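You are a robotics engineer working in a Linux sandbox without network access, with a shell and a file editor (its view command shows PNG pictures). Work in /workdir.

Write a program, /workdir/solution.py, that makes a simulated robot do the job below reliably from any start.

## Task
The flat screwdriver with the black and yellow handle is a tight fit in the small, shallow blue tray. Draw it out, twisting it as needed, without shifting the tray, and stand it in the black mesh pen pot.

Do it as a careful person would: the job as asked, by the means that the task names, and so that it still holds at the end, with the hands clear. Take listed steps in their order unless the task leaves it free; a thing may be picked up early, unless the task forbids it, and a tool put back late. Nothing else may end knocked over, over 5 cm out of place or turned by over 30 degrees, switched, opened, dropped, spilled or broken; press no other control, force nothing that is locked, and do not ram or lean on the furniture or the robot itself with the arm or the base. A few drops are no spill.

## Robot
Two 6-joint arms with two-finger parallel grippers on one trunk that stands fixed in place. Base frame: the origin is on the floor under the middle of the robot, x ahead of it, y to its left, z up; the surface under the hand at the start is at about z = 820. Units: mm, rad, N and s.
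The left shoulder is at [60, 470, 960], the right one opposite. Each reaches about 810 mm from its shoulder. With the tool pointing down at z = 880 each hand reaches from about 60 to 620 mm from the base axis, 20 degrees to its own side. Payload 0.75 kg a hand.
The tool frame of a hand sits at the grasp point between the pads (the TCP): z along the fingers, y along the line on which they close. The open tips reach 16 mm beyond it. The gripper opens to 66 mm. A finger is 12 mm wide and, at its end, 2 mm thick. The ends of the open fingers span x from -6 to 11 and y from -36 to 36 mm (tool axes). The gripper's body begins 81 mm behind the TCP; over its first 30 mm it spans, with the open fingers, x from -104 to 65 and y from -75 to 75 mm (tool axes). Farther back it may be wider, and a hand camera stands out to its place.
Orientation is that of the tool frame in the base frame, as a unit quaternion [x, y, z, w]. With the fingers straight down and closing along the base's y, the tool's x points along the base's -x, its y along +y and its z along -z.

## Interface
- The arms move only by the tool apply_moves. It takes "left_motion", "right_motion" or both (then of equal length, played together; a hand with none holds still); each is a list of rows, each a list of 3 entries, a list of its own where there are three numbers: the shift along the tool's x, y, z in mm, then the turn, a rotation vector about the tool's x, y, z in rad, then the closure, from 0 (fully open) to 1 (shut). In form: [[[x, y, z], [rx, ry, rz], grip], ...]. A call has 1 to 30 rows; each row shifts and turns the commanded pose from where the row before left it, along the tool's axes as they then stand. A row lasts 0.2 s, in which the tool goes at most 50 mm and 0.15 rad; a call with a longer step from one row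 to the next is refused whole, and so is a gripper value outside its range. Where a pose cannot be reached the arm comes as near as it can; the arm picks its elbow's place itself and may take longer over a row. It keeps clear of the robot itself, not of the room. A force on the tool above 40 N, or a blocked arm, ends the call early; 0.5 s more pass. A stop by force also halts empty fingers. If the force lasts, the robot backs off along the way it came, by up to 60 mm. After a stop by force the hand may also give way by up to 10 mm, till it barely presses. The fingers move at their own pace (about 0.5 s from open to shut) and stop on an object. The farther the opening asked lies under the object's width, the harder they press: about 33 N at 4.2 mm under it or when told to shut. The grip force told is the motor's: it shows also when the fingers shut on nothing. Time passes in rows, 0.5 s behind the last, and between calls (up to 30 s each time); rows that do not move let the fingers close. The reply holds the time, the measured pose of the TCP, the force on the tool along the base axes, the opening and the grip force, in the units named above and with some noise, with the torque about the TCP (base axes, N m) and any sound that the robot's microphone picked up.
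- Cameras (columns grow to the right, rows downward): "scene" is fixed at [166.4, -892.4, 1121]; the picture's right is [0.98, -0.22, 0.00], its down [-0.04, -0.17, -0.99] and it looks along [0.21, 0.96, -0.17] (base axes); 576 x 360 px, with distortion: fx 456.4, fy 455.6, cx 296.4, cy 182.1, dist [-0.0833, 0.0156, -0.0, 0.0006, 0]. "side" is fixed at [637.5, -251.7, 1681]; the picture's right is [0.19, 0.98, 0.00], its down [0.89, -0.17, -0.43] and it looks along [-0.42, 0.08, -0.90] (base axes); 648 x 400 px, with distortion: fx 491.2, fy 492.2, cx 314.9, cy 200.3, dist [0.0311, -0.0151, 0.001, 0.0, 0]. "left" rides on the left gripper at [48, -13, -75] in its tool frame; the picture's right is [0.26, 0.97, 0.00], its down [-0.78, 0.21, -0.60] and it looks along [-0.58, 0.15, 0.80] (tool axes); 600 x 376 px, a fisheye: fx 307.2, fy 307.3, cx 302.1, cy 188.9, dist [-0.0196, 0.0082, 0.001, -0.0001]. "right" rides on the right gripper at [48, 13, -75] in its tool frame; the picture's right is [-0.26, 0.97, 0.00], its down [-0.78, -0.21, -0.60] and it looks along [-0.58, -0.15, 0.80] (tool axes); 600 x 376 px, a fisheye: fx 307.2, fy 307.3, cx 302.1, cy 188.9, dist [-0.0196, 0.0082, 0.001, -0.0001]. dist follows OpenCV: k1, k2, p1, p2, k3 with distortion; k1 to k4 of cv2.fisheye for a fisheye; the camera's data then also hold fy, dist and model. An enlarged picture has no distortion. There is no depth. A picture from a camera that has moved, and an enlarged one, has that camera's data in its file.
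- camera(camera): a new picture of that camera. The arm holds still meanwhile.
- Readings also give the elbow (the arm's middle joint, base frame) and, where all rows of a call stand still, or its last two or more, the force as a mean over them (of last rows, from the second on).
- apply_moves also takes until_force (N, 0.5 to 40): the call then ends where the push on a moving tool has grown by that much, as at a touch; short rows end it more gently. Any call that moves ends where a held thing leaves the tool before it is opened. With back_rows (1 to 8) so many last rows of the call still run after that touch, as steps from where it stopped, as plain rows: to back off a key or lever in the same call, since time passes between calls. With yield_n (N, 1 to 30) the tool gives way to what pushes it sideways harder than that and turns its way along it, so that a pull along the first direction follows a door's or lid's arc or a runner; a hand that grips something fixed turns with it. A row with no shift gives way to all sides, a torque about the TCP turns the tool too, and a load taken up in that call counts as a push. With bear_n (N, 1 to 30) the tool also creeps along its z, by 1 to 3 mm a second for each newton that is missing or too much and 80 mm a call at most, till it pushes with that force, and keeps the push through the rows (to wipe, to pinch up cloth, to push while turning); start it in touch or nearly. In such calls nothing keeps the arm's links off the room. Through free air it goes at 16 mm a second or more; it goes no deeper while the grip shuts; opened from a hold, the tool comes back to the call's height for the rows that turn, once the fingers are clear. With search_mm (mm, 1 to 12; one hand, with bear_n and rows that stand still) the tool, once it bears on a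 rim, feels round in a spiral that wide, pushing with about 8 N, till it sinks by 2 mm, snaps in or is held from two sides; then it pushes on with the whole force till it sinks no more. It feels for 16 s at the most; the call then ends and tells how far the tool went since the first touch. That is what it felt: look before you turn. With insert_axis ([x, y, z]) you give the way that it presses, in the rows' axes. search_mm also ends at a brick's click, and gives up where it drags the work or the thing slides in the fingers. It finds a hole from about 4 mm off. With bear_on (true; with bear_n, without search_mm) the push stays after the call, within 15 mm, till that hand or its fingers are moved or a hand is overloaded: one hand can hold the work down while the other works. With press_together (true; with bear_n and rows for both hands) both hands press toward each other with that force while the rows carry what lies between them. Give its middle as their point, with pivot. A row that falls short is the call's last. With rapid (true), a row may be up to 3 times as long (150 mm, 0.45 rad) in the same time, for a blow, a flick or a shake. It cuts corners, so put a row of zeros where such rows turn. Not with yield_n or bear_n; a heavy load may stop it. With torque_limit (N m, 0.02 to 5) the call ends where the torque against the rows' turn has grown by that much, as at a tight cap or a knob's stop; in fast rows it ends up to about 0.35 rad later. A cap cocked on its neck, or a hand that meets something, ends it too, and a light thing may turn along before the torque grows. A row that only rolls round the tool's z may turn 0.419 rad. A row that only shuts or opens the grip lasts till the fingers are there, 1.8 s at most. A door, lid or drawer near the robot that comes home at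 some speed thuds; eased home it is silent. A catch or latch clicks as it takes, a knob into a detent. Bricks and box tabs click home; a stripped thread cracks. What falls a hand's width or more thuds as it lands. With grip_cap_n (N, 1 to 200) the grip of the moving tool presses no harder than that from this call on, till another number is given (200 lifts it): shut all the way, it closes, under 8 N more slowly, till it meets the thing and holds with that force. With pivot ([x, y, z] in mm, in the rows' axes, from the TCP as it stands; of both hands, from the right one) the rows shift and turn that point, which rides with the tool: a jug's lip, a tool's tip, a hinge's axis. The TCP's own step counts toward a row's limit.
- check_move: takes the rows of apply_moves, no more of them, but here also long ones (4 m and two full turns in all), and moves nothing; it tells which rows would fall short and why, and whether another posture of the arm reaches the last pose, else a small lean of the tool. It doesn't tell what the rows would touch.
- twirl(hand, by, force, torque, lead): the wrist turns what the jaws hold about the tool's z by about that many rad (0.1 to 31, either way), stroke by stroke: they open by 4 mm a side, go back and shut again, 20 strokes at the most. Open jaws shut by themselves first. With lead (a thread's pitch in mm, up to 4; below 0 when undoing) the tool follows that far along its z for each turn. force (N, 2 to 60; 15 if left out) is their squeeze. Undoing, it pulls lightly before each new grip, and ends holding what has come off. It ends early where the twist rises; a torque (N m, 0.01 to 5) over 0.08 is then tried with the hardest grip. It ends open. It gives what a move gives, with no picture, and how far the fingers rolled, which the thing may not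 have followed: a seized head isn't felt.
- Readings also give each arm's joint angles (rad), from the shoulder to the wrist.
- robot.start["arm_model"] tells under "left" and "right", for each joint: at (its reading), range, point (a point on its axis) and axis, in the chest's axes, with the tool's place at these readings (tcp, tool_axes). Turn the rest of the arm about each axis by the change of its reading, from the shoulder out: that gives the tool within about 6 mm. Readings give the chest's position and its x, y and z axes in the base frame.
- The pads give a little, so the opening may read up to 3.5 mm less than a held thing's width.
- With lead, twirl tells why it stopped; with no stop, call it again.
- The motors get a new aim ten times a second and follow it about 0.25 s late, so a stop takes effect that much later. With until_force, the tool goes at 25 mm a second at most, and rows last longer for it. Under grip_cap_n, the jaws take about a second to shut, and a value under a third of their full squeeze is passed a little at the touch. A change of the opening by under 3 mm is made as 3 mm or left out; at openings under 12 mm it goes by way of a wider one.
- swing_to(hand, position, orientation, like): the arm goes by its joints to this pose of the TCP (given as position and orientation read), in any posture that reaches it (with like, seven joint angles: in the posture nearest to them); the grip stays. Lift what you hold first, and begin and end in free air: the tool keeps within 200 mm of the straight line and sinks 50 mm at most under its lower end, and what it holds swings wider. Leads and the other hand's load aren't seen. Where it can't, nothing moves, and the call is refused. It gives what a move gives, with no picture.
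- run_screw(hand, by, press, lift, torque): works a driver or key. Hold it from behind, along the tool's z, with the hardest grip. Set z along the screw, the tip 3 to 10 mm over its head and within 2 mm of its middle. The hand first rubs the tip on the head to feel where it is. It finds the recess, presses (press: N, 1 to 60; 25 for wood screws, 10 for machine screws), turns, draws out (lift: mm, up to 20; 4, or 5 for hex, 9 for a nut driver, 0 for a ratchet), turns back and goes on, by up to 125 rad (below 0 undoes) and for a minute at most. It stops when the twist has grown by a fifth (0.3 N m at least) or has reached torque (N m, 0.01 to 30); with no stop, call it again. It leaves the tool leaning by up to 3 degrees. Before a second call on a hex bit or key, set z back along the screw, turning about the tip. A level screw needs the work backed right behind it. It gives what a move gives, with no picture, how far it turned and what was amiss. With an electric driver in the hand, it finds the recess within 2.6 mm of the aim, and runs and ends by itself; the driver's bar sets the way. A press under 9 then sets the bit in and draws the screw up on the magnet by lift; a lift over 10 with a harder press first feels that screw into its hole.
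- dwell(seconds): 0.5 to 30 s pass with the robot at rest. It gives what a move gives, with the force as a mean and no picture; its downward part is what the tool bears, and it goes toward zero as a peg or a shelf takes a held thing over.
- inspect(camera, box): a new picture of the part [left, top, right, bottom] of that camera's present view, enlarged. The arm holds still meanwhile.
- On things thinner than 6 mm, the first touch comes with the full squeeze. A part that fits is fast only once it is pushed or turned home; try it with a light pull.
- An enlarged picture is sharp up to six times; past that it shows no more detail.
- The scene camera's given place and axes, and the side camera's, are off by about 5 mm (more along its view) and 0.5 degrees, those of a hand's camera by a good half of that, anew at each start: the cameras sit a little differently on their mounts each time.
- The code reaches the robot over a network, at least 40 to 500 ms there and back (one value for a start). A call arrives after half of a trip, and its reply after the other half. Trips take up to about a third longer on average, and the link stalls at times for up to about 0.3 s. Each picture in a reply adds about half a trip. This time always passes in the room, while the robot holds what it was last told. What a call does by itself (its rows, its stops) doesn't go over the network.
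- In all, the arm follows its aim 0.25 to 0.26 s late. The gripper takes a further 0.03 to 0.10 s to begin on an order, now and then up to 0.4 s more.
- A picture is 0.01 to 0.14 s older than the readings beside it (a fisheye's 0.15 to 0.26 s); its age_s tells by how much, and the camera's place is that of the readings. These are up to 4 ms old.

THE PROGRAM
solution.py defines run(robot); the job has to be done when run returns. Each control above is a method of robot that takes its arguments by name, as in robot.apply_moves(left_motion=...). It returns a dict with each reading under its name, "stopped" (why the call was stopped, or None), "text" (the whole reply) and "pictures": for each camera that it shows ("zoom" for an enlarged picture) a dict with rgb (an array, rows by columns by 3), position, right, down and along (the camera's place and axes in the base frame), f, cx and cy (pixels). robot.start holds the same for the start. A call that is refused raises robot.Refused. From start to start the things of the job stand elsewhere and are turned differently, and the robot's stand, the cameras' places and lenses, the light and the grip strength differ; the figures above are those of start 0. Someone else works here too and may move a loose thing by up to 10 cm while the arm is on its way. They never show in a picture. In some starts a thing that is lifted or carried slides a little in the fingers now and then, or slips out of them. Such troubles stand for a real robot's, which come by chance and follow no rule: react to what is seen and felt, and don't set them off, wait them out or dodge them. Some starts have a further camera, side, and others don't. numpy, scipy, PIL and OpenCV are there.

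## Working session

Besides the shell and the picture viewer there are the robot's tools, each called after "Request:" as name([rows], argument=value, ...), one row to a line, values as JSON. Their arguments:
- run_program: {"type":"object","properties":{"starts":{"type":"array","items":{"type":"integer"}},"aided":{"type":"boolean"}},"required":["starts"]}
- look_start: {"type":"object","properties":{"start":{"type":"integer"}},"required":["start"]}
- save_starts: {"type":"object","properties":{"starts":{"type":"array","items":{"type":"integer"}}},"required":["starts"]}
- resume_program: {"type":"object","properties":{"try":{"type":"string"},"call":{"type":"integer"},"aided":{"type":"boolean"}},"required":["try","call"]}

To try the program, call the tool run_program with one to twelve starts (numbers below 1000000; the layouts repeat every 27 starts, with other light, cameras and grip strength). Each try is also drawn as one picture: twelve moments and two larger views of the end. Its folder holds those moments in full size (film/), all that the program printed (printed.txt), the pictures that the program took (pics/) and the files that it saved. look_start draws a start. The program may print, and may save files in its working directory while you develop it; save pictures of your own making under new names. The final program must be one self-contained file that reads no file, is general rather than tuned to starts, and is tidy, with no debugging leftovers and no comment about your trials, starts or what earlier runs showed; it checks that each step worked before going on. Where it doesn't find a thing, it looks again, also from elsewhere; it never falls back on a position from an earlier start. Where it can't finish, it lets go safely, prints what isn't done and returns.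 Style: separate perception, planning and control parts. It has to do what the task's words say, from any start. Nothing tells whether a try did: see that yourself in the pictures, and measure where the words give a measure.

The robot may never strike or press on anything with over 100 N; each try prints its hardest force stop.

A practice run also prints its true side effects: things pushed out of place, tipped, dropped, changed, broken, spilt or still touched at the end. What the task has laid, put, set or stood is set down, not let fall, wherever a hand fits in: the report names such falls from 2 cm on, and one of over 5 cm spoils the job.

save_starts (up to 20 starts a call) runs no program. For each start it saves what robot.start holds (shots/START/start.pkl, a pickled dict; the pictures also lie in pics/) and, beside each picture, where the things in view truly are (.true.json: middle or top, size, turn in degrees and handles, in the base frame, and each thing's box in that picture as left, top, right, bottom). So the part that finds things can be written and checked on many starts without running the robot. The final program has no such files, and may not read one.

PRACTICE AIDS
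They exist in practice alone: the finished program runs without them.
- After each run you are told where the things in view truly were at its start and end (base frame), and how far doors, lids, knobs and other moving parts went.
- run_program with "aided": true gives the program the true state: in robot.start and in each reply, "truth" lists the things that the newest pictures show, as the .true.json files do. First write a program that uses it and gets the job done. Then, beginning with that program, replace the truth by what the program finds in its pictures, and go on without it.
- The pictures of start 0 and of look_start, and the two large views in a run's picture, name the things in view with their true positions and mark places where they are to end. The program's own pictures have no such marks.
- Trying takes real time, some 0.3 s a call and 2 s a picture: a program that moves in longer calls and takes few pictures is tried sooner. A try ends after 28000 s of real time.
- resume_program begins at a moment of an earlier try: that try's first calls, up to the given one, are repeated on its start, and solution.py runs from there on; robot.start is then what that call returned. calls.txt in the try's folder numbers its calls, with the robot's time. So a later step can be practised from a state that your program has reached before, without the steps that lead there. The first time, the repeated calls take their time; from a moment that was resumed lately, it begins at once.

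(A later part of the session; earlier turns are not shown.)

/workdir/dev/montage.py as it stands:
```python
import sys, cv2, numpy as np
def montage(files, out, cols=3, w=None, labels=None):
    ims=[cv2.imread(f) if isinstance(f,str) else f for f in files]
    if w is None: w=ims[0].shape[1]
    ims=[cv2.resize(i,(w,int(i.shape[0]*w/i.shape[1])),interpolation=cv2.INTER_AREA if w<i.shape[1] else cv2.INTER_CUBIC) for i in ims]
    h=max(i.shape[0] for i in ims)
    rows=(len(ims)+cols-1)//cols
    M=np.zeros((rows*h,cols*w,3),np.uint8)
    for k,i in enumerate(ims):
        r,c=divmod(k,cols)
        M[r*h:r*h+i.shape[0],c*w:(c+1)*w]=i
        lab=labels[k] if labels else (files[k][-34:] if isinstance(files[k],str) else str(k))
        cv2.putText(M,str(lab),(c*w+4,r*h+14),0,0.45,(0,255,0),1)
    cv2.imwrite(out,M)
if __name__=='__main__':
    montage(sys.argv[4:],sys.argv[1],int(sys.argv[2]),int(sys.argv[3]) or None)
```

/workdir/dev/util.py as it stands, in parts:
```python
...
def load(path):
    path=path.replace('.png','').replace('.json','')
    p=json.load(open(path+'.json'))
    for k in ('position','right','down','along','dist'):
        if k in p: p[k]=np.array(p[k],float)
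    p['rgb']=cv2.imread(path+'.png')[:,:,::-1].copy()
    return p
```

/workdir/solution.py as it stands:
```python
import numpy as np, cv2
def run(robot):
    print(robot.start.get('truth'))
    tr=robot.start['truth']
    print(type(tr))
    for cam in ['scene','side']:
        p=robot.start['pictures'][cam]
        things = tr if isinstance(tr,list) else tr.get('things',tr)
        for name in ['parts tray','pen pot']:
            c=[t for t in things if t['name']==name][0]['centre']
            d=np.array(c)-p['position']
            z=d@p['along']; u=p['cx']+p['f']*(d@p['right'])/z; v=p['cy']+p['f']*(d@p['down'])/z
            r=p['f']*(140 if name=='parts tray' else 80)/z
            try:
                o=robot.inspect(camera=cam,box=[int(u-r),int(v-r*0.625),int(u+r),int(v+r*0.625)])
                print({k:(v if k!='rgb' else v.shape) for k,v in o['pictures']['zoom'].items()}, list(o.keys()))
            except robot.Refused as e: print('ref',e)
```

View /workdir/dev/m1.png

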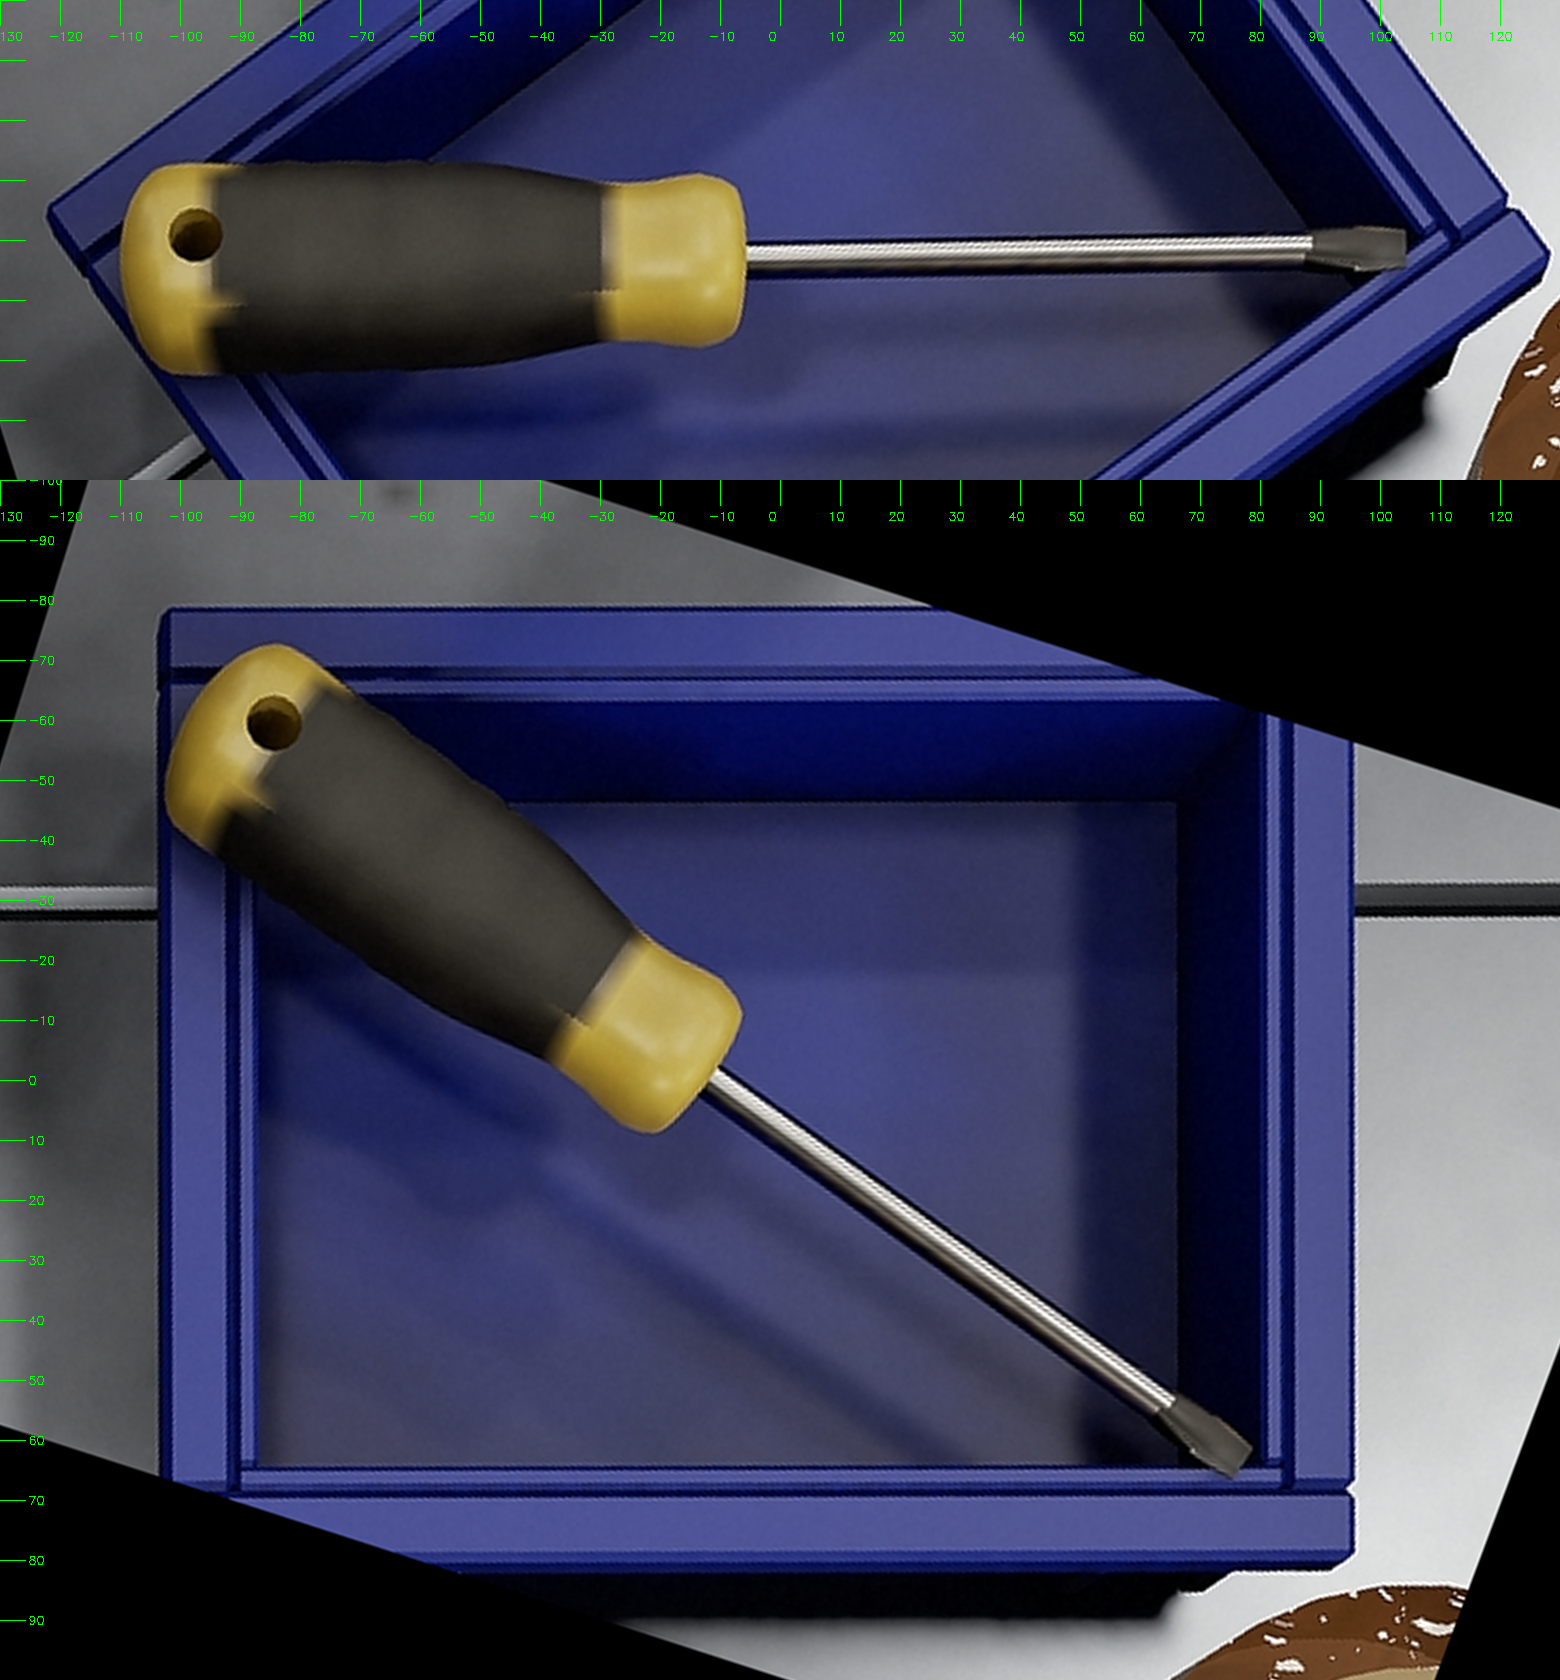

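```bash
cd /workdir && cat > dev/exp_base.py <<'E'
import numpy as np, cv2, time
from scipy.spatial.transform import Rotation as Rot
np.set_printoptions(precision=1, suppress=True, linewidth=200)
def unit(v): v=np.asarray(v,float); return v/np.linalg.norm(v)
def things(r): return {t['name']:t for t in r.get('truth',[])}
class Arm:
    def __init__(s,robot,side):
        s.robot,s.side=robot,side; s.read(robot.start); s.cp,s.cR=s.p.copy(),s.R.copy(); s.grip=0.
    def read(s,r):
        s.last=r
        s.p=np.array(r[s.side+'_position']); s.R=Rot.from_quat(r[s.side+'_orientation']).as_matrix()
        s.q=np.array(r[s.side+'_joint angles']); s.open=r[s.side+'_opening']; s.F=np.array(r[s.side+'_force'])
    def go(s,p,R=None,grip=None,step=30,rot=0.12,hold=0,**kw):
        R=s.cR if R is None else R; p=np.array(p,float)
        if grip is not None: s.grip=grip
        rv=Rot.from_matrix(s.cR.T@R).as_rotvec()
        n=int(max(1,np.ceil(np.linalg.norm(p-s.cp)/step),np.ceil(np.linalg.norm(rv)/rot)))
        rows=[];Rk=s.cR
        for k in range(n):
            rows.append([(Rk.T@(p-s.cp)/n).tolist(),(rv/n).tolist(),s.grip]); Rk=Rk@Rot.from_rotvec(rv/n).as_matrix()
        rows+=[[[0,0,0],[0,0,0],s.grip]]*hold
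        for i in range(0,len(rows),30):
            r=s.robot.apply_moves(**{s.side+'_motion':rows[i:i+30]},**kw); s.read(r)
        s.cp,s.cR=p,R
        print(s.side,'t',r['t'],'cmd',p,'err',s.p-p,'rot',np.degrees(Rot.from_matrix(s.R@R.T).as_rotvec()),'F',s.F,'open',s.open,'stop',r['stopped'],'pics',list(r.get('pictures',{})))
        return r
def toolR(yaw,a):
    d=np.array([np.cos(yaw),np.sin(yaw),0]); z=np.cos(a)*np.array([0,0,-1.])+np.sin(a)*d
    y=np.array([-np.sin(yaw),np.cos(yaw),0]); return np.stack([np.cross(y,z),y,z],1)
E
cat dev/exp_base.py > solution.py; cat >> solution.py <<'E'
def run(robot):
    T=things(robot.start); A=Arm(robot,'right')
    sd=T['flat screwdriver']; yaw=np.radians(sd['yaw']); d=np.array([np.cos(yaw),np.sin(yaw),0])
    g=np.array(sd['centre'])-55*d+[0,0,1]
    R=toolR(yaw,np.radians(30))
    r=A.go(g-150*R[:,2],R); print(r['text'])
    robot.camera(camera='right')
    r=A.go(g-150*R[:,2],R,hold=2)
    r=A.go(g-70*R[:,2],R); robot.camera(camera='right')
    r=A.go(g-35*R[:,2],R); robot.camera(camera='right')
    r=A.go(g,R,step=10); robot.camera(camera='right'); r=robot.camera(camera='side'); print(things(r)['flat screwdriver'],things(r)['parts tray'])
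    r=A.go(g,R,grip=1,hold=3); print(r['text']); robot.camera(camera='right'); r=robot.camera(camera='side'); print(things(r)['flat screwdriver'],things(r)['parts tray'])
    for h in (10,20,40,80):
        r=A.go(g+[0,0,h],R,step=5); robot.camera(camera='right'); r=robot.camera(camera='scene'); print(things(r)['flat screwdriver'],things(r)['parts tray'])
E
```

```text
(no output)
```

Request:
run_program(starts=[10], aided=true)

```text
start 10: the program ran to its end; ended at 19 s after 25 calls; force stops 0; side effects: kept flat screwdriver is still touched; picture: runs/004_start10/film.png
truly, at the start (base frame, mm): flat screwdriver middle [493.0, -217.0, 880.0], turned 35.0 degrees; desk pen pot top [456.0, -46.0, 824.0], turned -104.0 degrees; parts tray middle [500.0, -220.0, 845.0], turned 0.0 degrees; pen pot middle [456.0, -46.0, 869.0], turned -104.0 degrees; film roll middle [590.0, -480.0, 990.0], turned 0.0 degrees; tape roll middle [610.0, -80.0, 844.0], turned 0.0 degrees
truly, at the end (base frame, mm): flat screwdriver middle [493.0, -218.0, 941.0], turned 35.0 degrees; desk pen pot top [456.0, -46.0, 824.0], turned -104.0 degrees; parts tray middle [500.0, -220.0, 845.0], turned 0.0 degrees; pen pot middle [456.0, -46.0, 869.0], turned -104.0 degrees; tape roll middle [610.0, -80.0, 844.0], turned 0.0 degrees; film roll middle [590.0, -480.0, 990.0], turned 0.0 degrees
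 0.0], [0.0, 1.0, 0.0], [0.0, 0.0, 1.0]]
{'name': 'flat screwdriver', 'centre': [493.0, -217.0, 880.0], 'size': [214.0, 34.0, 31.0], 'yaw': 35.0, 'tilt': 12, 'foot_top_z': [860.0, 899.0], 'handles': [[444.0, -252.0, 878.0]]} {'name': 'parts tray', 'centre': [500.0, -220.0, 845.0], 'size': [200.0, 160.0, 50.0], 'yaw': 0.0, 'tilt': 0, 'foot_top_z': [820.0, 870.0], 'handles': [[406.0, -220.0, 864.0], [594.0, -220.0, 864.0]]}
right t 11.8 cmd [ 447.9 -248.5  891. ] err [-1.4 -1.5 -6.3] rot [-0.4  0.8  0. ] F [-2.3 -0.9 -5.4] open 31.0 stop None pics []
{'name': 'flat screwdriver', 'centre': [493.0, -218.0, 881.0], 'size': [214.0, 34.0, 31.0], 'yaw': 35.0, 'tilt': 12, 'foot_top_z': [862.0, 899.0], 'handles': [[443.0, -252.0, 880.0]]} {'name': 'parts tray', 'centre': [500.0, -220.0, 845.0], 'size': [200.0, 160.0, 50.0], 'yaw': 0.0, 'tilt': 0, 'foot_top_z': [820.0, 870.0], 'handles': [[406.0, -220.0, 864.0], [594.0, -220.0, 864.0]]}
right t 13.4 cmd [ 447.9 -248.5  901. ] err [ -3.5  -2.6 -15.2] rot [-0.9  1.8 -0. ] F [  1.   -0.3 -11.9] open 31.0 stop None pics []
{'name': 'flat screwdriver', 'centre': [491.0, -219.0, 881.0], 'size': [214.0, 34.0, 31.0], 'yaw': 35.0, 'tilt': 12, 'foot_top_z': [862.0, 901.0], 'handles': [[441.0, -253.0, 881.0]]} {'name': 'parts tray', 'centre': [500.0, -220.0, 845.0], 'size': [200.0, 160.0, 50.0], 'yaw': 0.0, 'tilt': 0, 'foot_top_z': [820.0, 870.0], 'handles': [[406.0, -220.0, 864.0], [594.0, -220.0, 864.0]]}
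right t 15.4 cmd [ 447.9 -248.5  921. ] err [ -2.2  -2.  -15.4] rot [-0.9  1.8 -0. ] F [  0.9  -0.4 -11.8] open 31.0 stop None pics []
{'name': 'flat screwdriver', 'centre': [492.0, -218.0, 901.0], 'size': [214.0, 34.0, 31.0], 'yaw': 35.0, 'tilt': 12, 'foot_top_z': [882.0, 920.0], 'handles': [[443.0, -253.0, 901.0]]} {'name': 'parts tray', 'centre': [500.0, -220.0, 845.0], 'size': [200.0, 160.0, 50.0], 'yaw': 0.0, 'tilt': 0, 'foot_top_z': [820.0, 870.0], 'handles': [[406.0, -220.0, 864.0], [594.0, -220.0, 864.0]]}
right t 18.2 cmd [ 447.9 -248.5  961. ] err [ -1.5  -1.3 -15.6] rot [-0.9  1.8  0.1] F [  1.    0.9 -11.5] open 31.0 stop None pics []
{'name': 'flat screwdriver', 'centre': [493.0, -218.0, 941.0], 'size': [214.0, 34.0, 31.0], 'yaw': 35.0, 'tilt': 12, 'foot_top_z': [921.0, 960.0], 'handles': [[443.0, -253.0, 941.0]]} {'name': 'parts tray', 'centre': [500.0, -220.0, 845.0], 'size': [200.0, 160.0, 50.0], 'yaw': 0.0, 'tilt': 0, 'foot_top_z': [820.0, 870.0], 'handles': [[406.0, -220.0, 864.0], [594.0, -220.0, 864.0]]}
```

```bash
cd /workdir && grep -v "^{'name" runs/004_start10/printed.txt | grep -v "^left_\|^chest"; cat runs/004_start10/calls.txt | cut -c1-150 | head -12; python3 dev/montage.py dev/m1.png 3 600 $(ls runs/004_start10/pics/*right.png)
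```

```text
right t 2.0 cmd [ 386.5 -291.6 1010.9] err [ 1.1  1.9 -4.3] rot [-0.8  0.8 -0.3] F [12.6  8.1  2.2] open 66.0 stop None pics []
t: 2.0
right_position: [387.6, -289.7, 1006.6]
right_orientation: [-0.289, 0.924, 0.073, 0.239]
right_force: [12.6, 8.1, 2.2]
right_ft_torque: [-0.16, 0.24, 0.03]
right_opening: 66.0
right_grasp_force: 0.0
right_joint angles: [0.469, -0.229, 0.0, 2.084, 0.089, 0.789, -0.185]
right_elbow: [51.0, -475.1, 1266.0]
right joints allow a turn about the tool's z of: [3.142, -2.793]
right t 3.6 cmd [ 386.5 -291.6 1010.9] err [ 1.   1.8 -4.7] rot [-0.8  0.7 -0.2] F [11.4  7.8  1.7] open 66.0 stop None pics []
right t 4.8 cmd [ 419.3 -268.6  941.6] err [ 0.1 -0.5  7.7] rot [ 0.4 -0.5 -0.3] F [ 1.3 -0.8  7.2] open 66.0 stop None pics []
right t 6.2 cmd [ 433.6 -258.6  911.3] err [-3.1 -2.5  2.6] rot [ 0.1  0.1 -0. ] F [-10.6  -5.5   1.9] open 66.0 stop None pics []
right t 7.9 cmd [ 447.9 -248.5  881. ] err [-1.7 -1.8  3.1] rot [ 0.2 -0.1 -0. ] F [-10.3  -4.9   3.2] open 66.0 stop None pics []
right t 10.2 cmd [ 447.9 -248.5  881. ] err [-0.8 -1.6  2.4] rot [ 0.1 -0.1 -0. ] F [-10.9  -6.7   0.1] open 31.0 stop None pics []
t: 10.2
right_position: [447.1, -250.1, 883.4]
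right_orientation: [-0.29, 0.921, 0.078, 0.248]
right_force: [-10.9, -6.7, 0.1]
right_mean force: [-11.42, -6.63, 1.58]
right_ft_torque: [0.13, -0.23, -0.04]
right_opening: 31.0
right_grasp_force: 33.1
right_joint angles: [0.49, 0.18, 0.0, 2.07, 0.168, 0.375, -0.262]
right_elbow: [159.0, -417.1, 1244.9]
right joints allow a turn about the tool's z of: [3.316, -2.793]
right t 11.8 cmd [ 447.9 -248.5  891. ] err [-1.4 -1.5 -6.3] rot [-0.4  0.8  0. ] F [-2.3 -0.9 -5.4] open 31.0 stop None pics []
right t 13.4 cmd [ 447.9 -248.5  901. ] err [ -3.5  -2.6 -15.2] rot [-0.9  1.8 -0. ] F [  1.   -0.3 -11.9] open 31.0 stop None pics []
right t 15.4 cmd [ 447.9 -248.5  921. ] err [ -2.2  -2.  -15.4] rot [-0.9  1.8 -0. ] F [  0.9  -0.4 -11.8] open 31.0 stop None pics []
right t 18.2 cmd [ 447.9 -248.5  961. ] err [ -1.5  -1.3 -15.6] rot [-0.9  1.8  0.1] F [  1.    0.9 -11.5] open 31.0 stop None pics []
1 2.0 s apply_moves
2 2.2 s camera
3 3.6 s apply_moves
4 4.8 s apply_moves
5 5.0 s camera
6 6.2 s apply_moves
7 6.3 s camera
8 7.9 s apply_moves
9 8.0 s camera
10 8.3 s camera
11 10.2 s apply_moves
12 10.4 s camera
```

View /workdir/dev/m1.png

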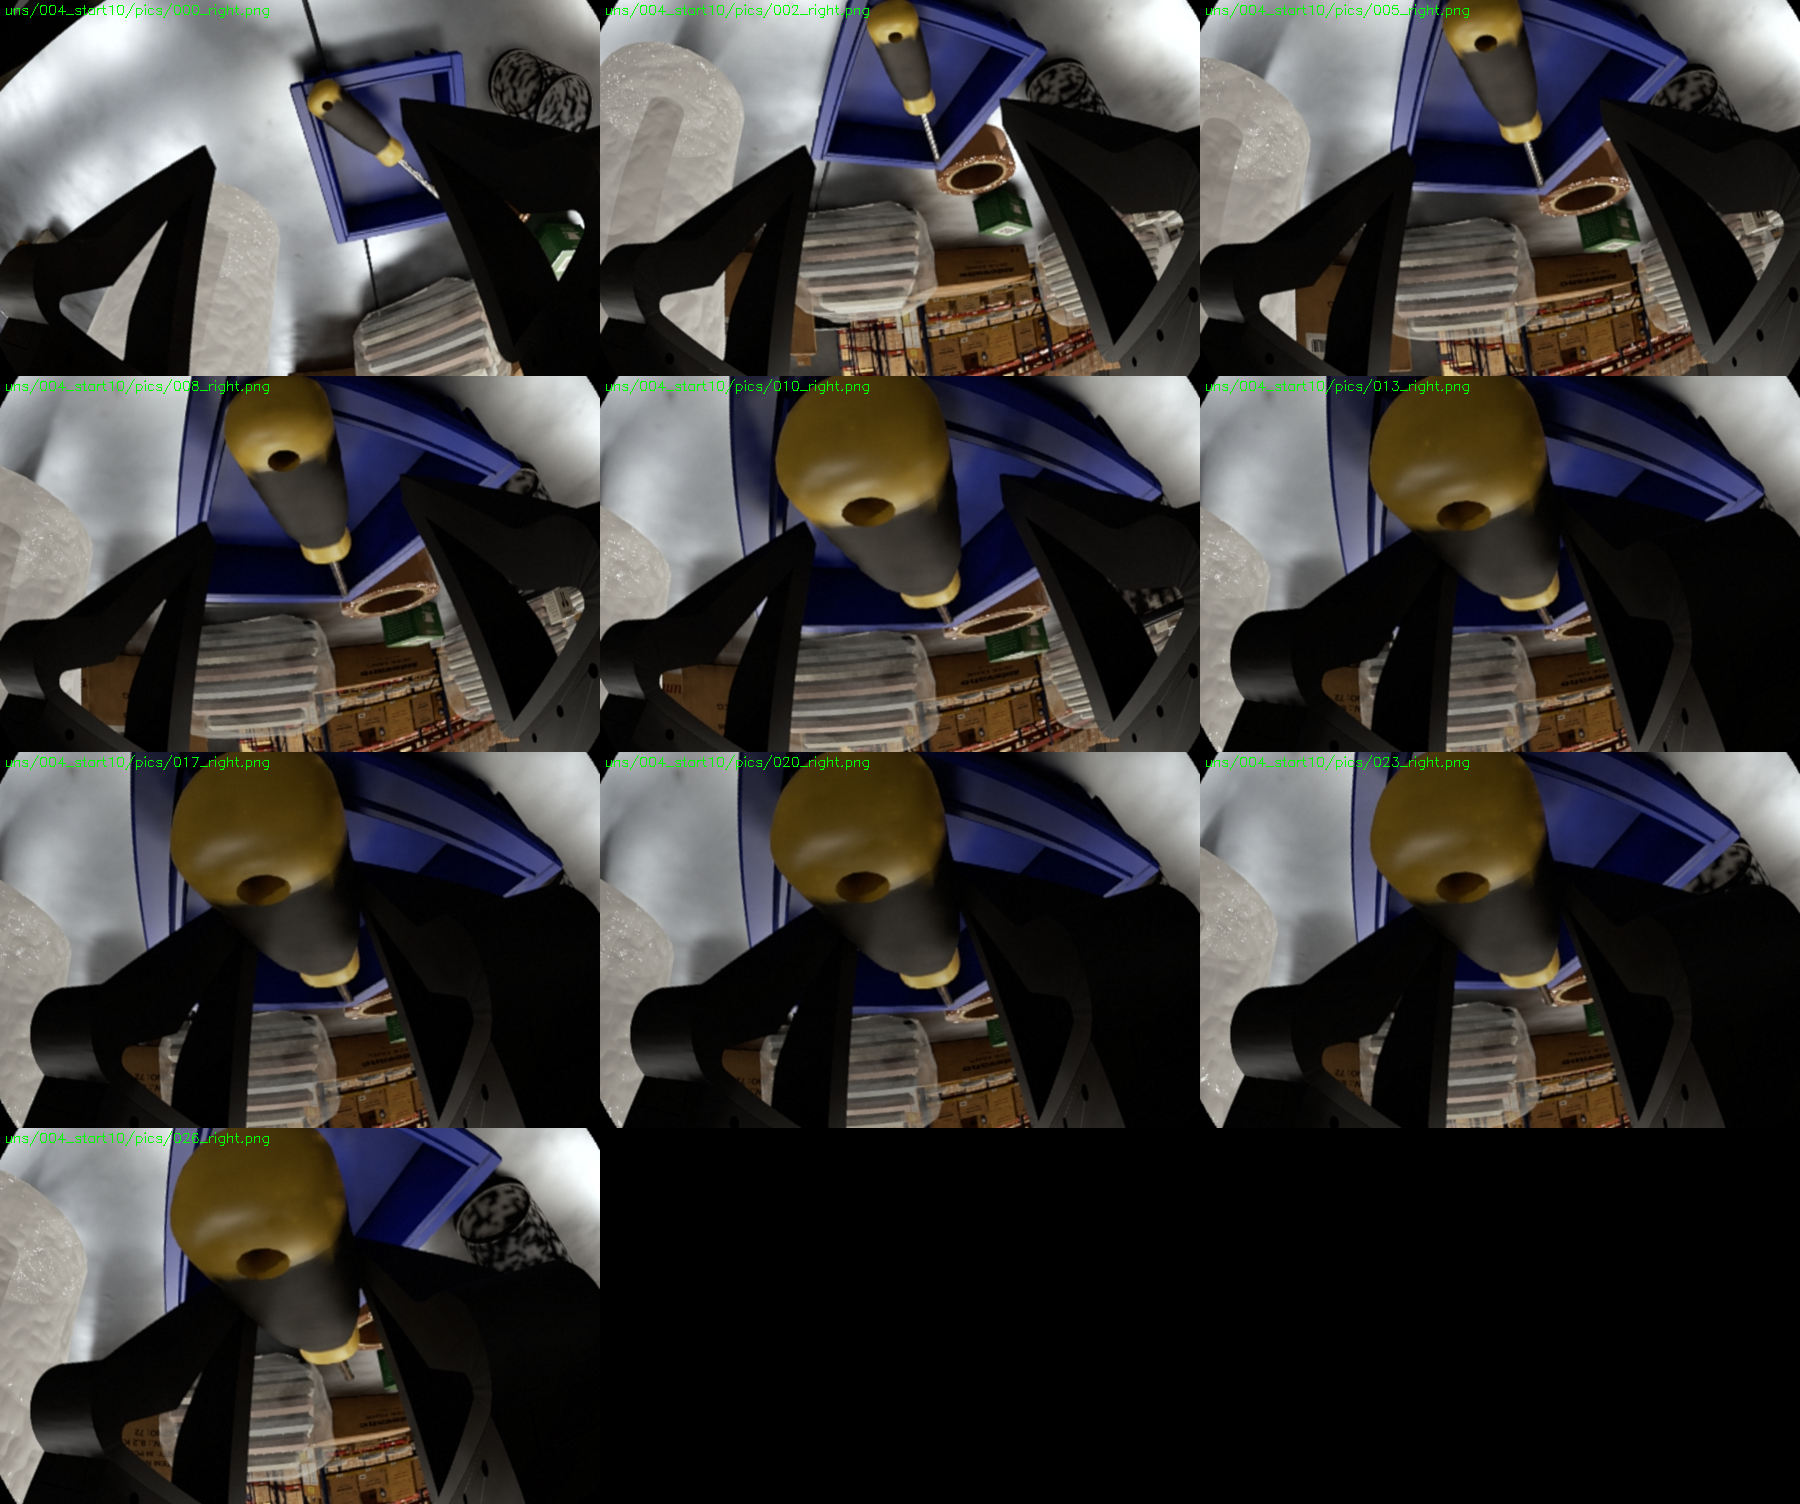

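View /workdir/runs/004_start10/film.png

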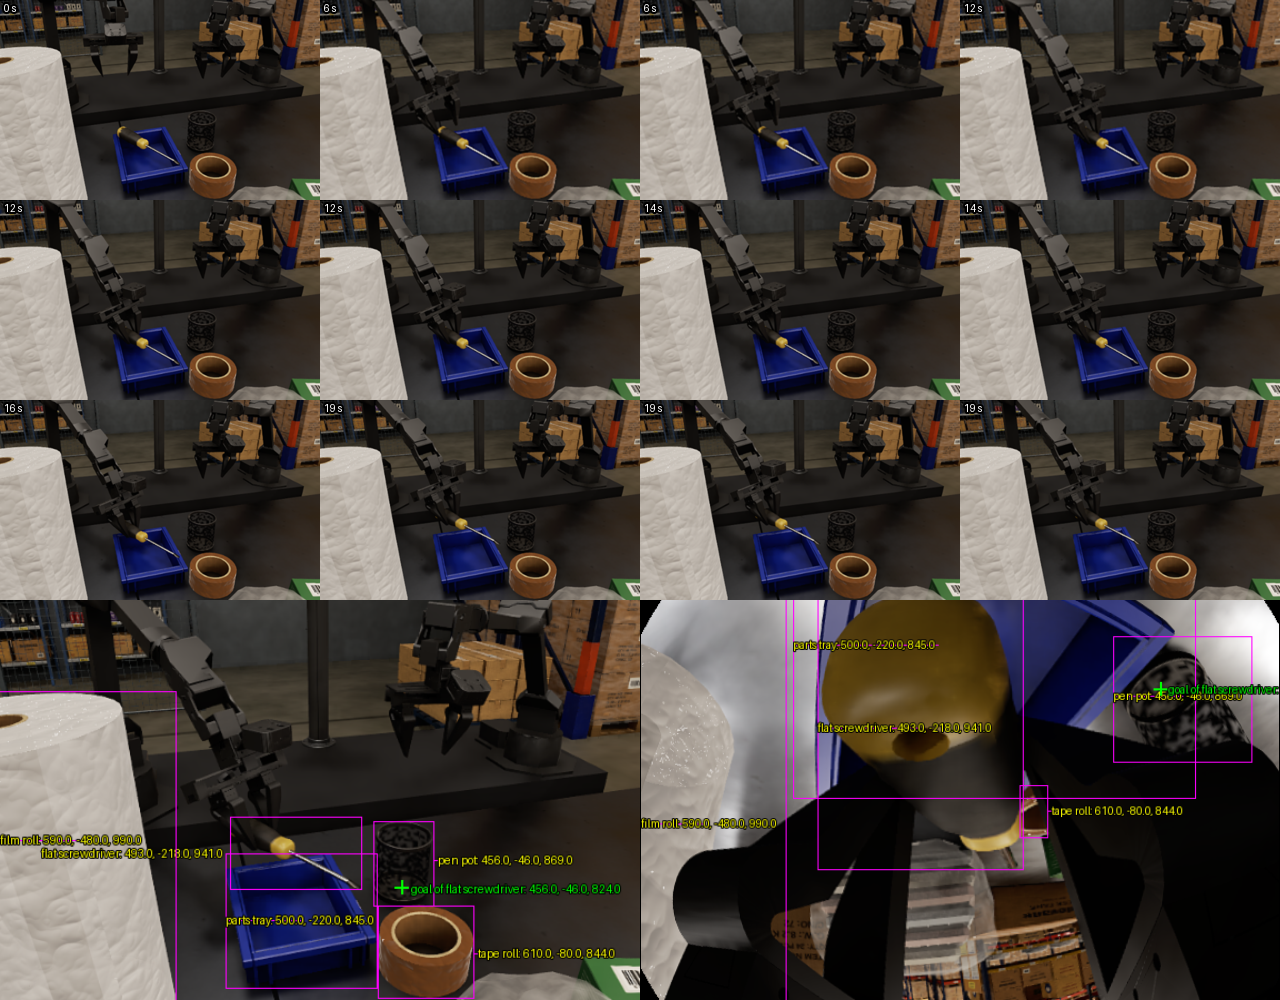

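```bash
cd /workdir && python3 - <<'E'
import pickle, numpy as np
from scipy.spatial.transform import Rotation as Rot
np.set_printoptions(precision=3,suppress=True,linewidth=200)
for st in (0,5):
  s=pickle.load(open(f'shots/{st}/start.pkl','rb'))
  for a in ('left','right'):
    m=s['arm_model'][a]; P=np.array(m['point']); A=np.array(m['axis']); at=np.array(m['at'])
    R=np.eye(3); t=np.zeros(3); pts=[];axs=[]
    for i in range(7):
        pts.append(R@P[i]+t); axs.append(R@A[i])
        Ri=Rot.from_rotvec(-at[i]*A[i]/max(np.linalg.norm(A[i]),1e-9)).as_matrix()
        t=t+R@(P[i]-Ri@P[i]); R=R@Ri
    print(a); print(np.hstack([pts,axs])); print(R@m['tcp']+t); print(R@np.array(m['tool_axes']).T); print(m['range'])
E
```

```text
left
[[ 60.    470.    -48.      0.      0.     -1.   ]
 [ 60.    470.     -0.      0.      1.      0.   ]
 [ 60.    470.      0.      0.      0.      0.   ]
 [119.562 470.028 300.031   0.      1.      0.   ]
 [119.516 470.014 499.957   0.     -0.     -1.   ]
 [119.561 470.072 599.998   0.      1.     -0.   ]
 [119.584 470.07  704.711  -0.      0.     -1.   ]]
[119.566 470.011 799.721]
[[ 1.     0.001 -0.001]
 [-0.001  1.    -0.   ]
 [ 0.001  0.     1.   ]]
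[[-3.05433, 3.05433], [-1.81514, 1.22173], [0.0, 0.0], [0.03491, 3.10669], [-3.05433, 3.05433], [-1.8326, 2.19911], [-3.05433, 3.05433]]
right
[[  60.    -470.     -48.1      0.       0.       1.   ]
 [  60.    -470.       0.      -0.       1.       0.   ]
 [  60.    -470.       0.       0.       0.       0.   ]
 [ 119.55  -469.978  300.045   -0.       1.       0.   ]
 [ 119.609 -470.043  500.037   -0.      -0.       1.   ]
 [ 119.534 -470.014  600.018    0.       1.      -0.   ]
 [ 119.531 -469.981  704.823    0.       0.       1.   ]]
[ 119.418 -469.997  799.827]
[[ 1.    -0.001 -0.001]
 [ 0.001  1.     0.   ]
 [ 0.001 -0.     1.   ]]
[[-3.05433, 3.05433], [-1.81514, 1.22173], [0.0, 0.0], [0.03491, 3.10669], [-3.05433, 3.05433], [-1.8326, 2.19911], [-3.05433, 3.05433]]
left
[[ 60.    470.    -48.      0.      0.     -1.   ]
 [ 60.    470.      0.     -0.      1.      0.   ]
 [ 60.    470.      0.      0.      0.      0.   ]
 [119.573 470.04  299.994  -0.      1.     -0.   ]
 [119.541 469.981 500.016  -0.     -0.     -1.   ]
 [119.574 470.028 599.964  -0.      1.      0.   ]
 [119.588 469.972 704.772  -0.      0.     -1.   ]]
[119.432 470.004 799.678]
[[ 1.     0.001 -0.001]
 [-0.001  1.    -0.   ]
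 [ 0.001  0.     1.   ]]
[[-3.05433, 3.05433], [-1.81514, 1.22173], [0.0, 0.0], [0.03491, 3.10669], [-3.05433, 3.05433], [-1.8326, 2.19911], [-3.05433, 3.05433]]
right
[[  60.    -470.     -48.1      0.       0.       1.   ]
 [  60.    -470.       0.      -0.       1.       0.   ]
 [  60.    -470.       0.       0.       0.       0.   ]
 [ 119.565 -470.017  300.012   -0.       1.       0.   ]
 [ 119.552 -470.037  500.027    0.      -0.       1.   ]
 [ 119.58  -469.965  599.969    0.       1.       0.   ]
 [ 119.573 -469.975  704.681    0.      -0.       1.   ]]
[ 119.463 -469.997  799.692]
[[ 1.    -0.001 -0.001]
 [ 0.001  1.    -0.   ]
 [ 0.001  0.     1.   ]]
[[-3.05433, 3.05433], [-1.81514, 1.22173], [0.0, 0.0], [0.03491, 3.10669], [-3.05433, 3.05433], [-1.8326, 2.19911], [-3.05433, 3.05433]]
```

Request:
save_starts(starts=[100,101,102,103,104,105,106,107,108,109,110,112,113,114,115,117,118,119,120,121])

```text
shots/100: start.pkl, pics/000_scene.true.json, pics/000_right.true.json, pics/000_left.true.json, pics/000_side.true.json
shots/101: start.pkl, pics/000_scene.true.json, pics/000_right.true.json, pics/000_left.true.json, pics/000_side.true.json
shots/102: start.pkl, pics/000_scene.true.json, pics/000_right.true.json, pics/000_left.true.json, pics/000_side.true.json
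shots/103: start.pkl, pics/000_scene.true.json, pics/000_right.true.json, pics/000_left.true.json, pics/000_side.true.json
shots/104: start.pkl, pics/000_scene.true.json, pics/000_right.true.json, pics/000_left.true.json, pics/000_side.true.json
shots/105: start.pkl, pics/000_scene.true.json, pics/000_right.true.json, pics/000_left.true.json, pics/000_side.true.json
shots/106: start.pkl, pics/000_scene.true.json, pics/000_right.true.json, pics/000_left.true.json, pics/000_side.true.json
shots/107: start.pkl, pics/000_scene.true.json, pics/000_right.true.json, pics/000_left.true.json, pics/000_side.true.json
shots/108: start.pkl, pics/000_scene.true.json, pics/000_right.true.json, pics/000_left.true.json, pics/000_side.true.json
shots/109: start.pkl, pics/000_scene.true.json, pics/000_right.true.json, pics/000_left.true.json, pics/000_side.true.json
start 110: the simulator could not run this start; take another
shots/112: start.pkl, pics/000_scene.true.json, pics/000_right.true.json, pics/000_left.true.json, pics/000_side.true.json
shots/113: start.pkl, pics/000_scene.true.json, pics/000_right.true.json, pics/000_left.true.json, pics/000_side.true.json
shots/114: start.pkl, pics/000_scene.true.json, pics/000_right.true.json, pics/000_left.true.json, pics/000_side.true.json
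shots/115: start.pkl, pics/000_scene.true.json, pics/000_right.true.json, pics/000_left.true.json, pics/000_side.true.json
shots/117: start.pkl, pics/000_scene.true.json, pics/000_right.true.json, pics/000_left.true.json, pics/000_side.true.json
shots/118: start.pkl, pics/000_scene.true.json, pics/000_right.true.json, pics/000_left.true.json, pics/000_side.true.json
shots/119: start.pkl, pics/000_scene.true.json, pics/000_right.true.json, pics/000_left.true.json, pics/000_side.true.json
shots/120: start.pkl, pics/000_scene.true.json, pics/000_right.true.json, pics/000_left.true.json, pics/000_side.true.json
shots/121: start.pkl, pics/000_scene.true.json, pics/000_right.true.json, pics/000_left.true.json, pics/000_side.true.json
```

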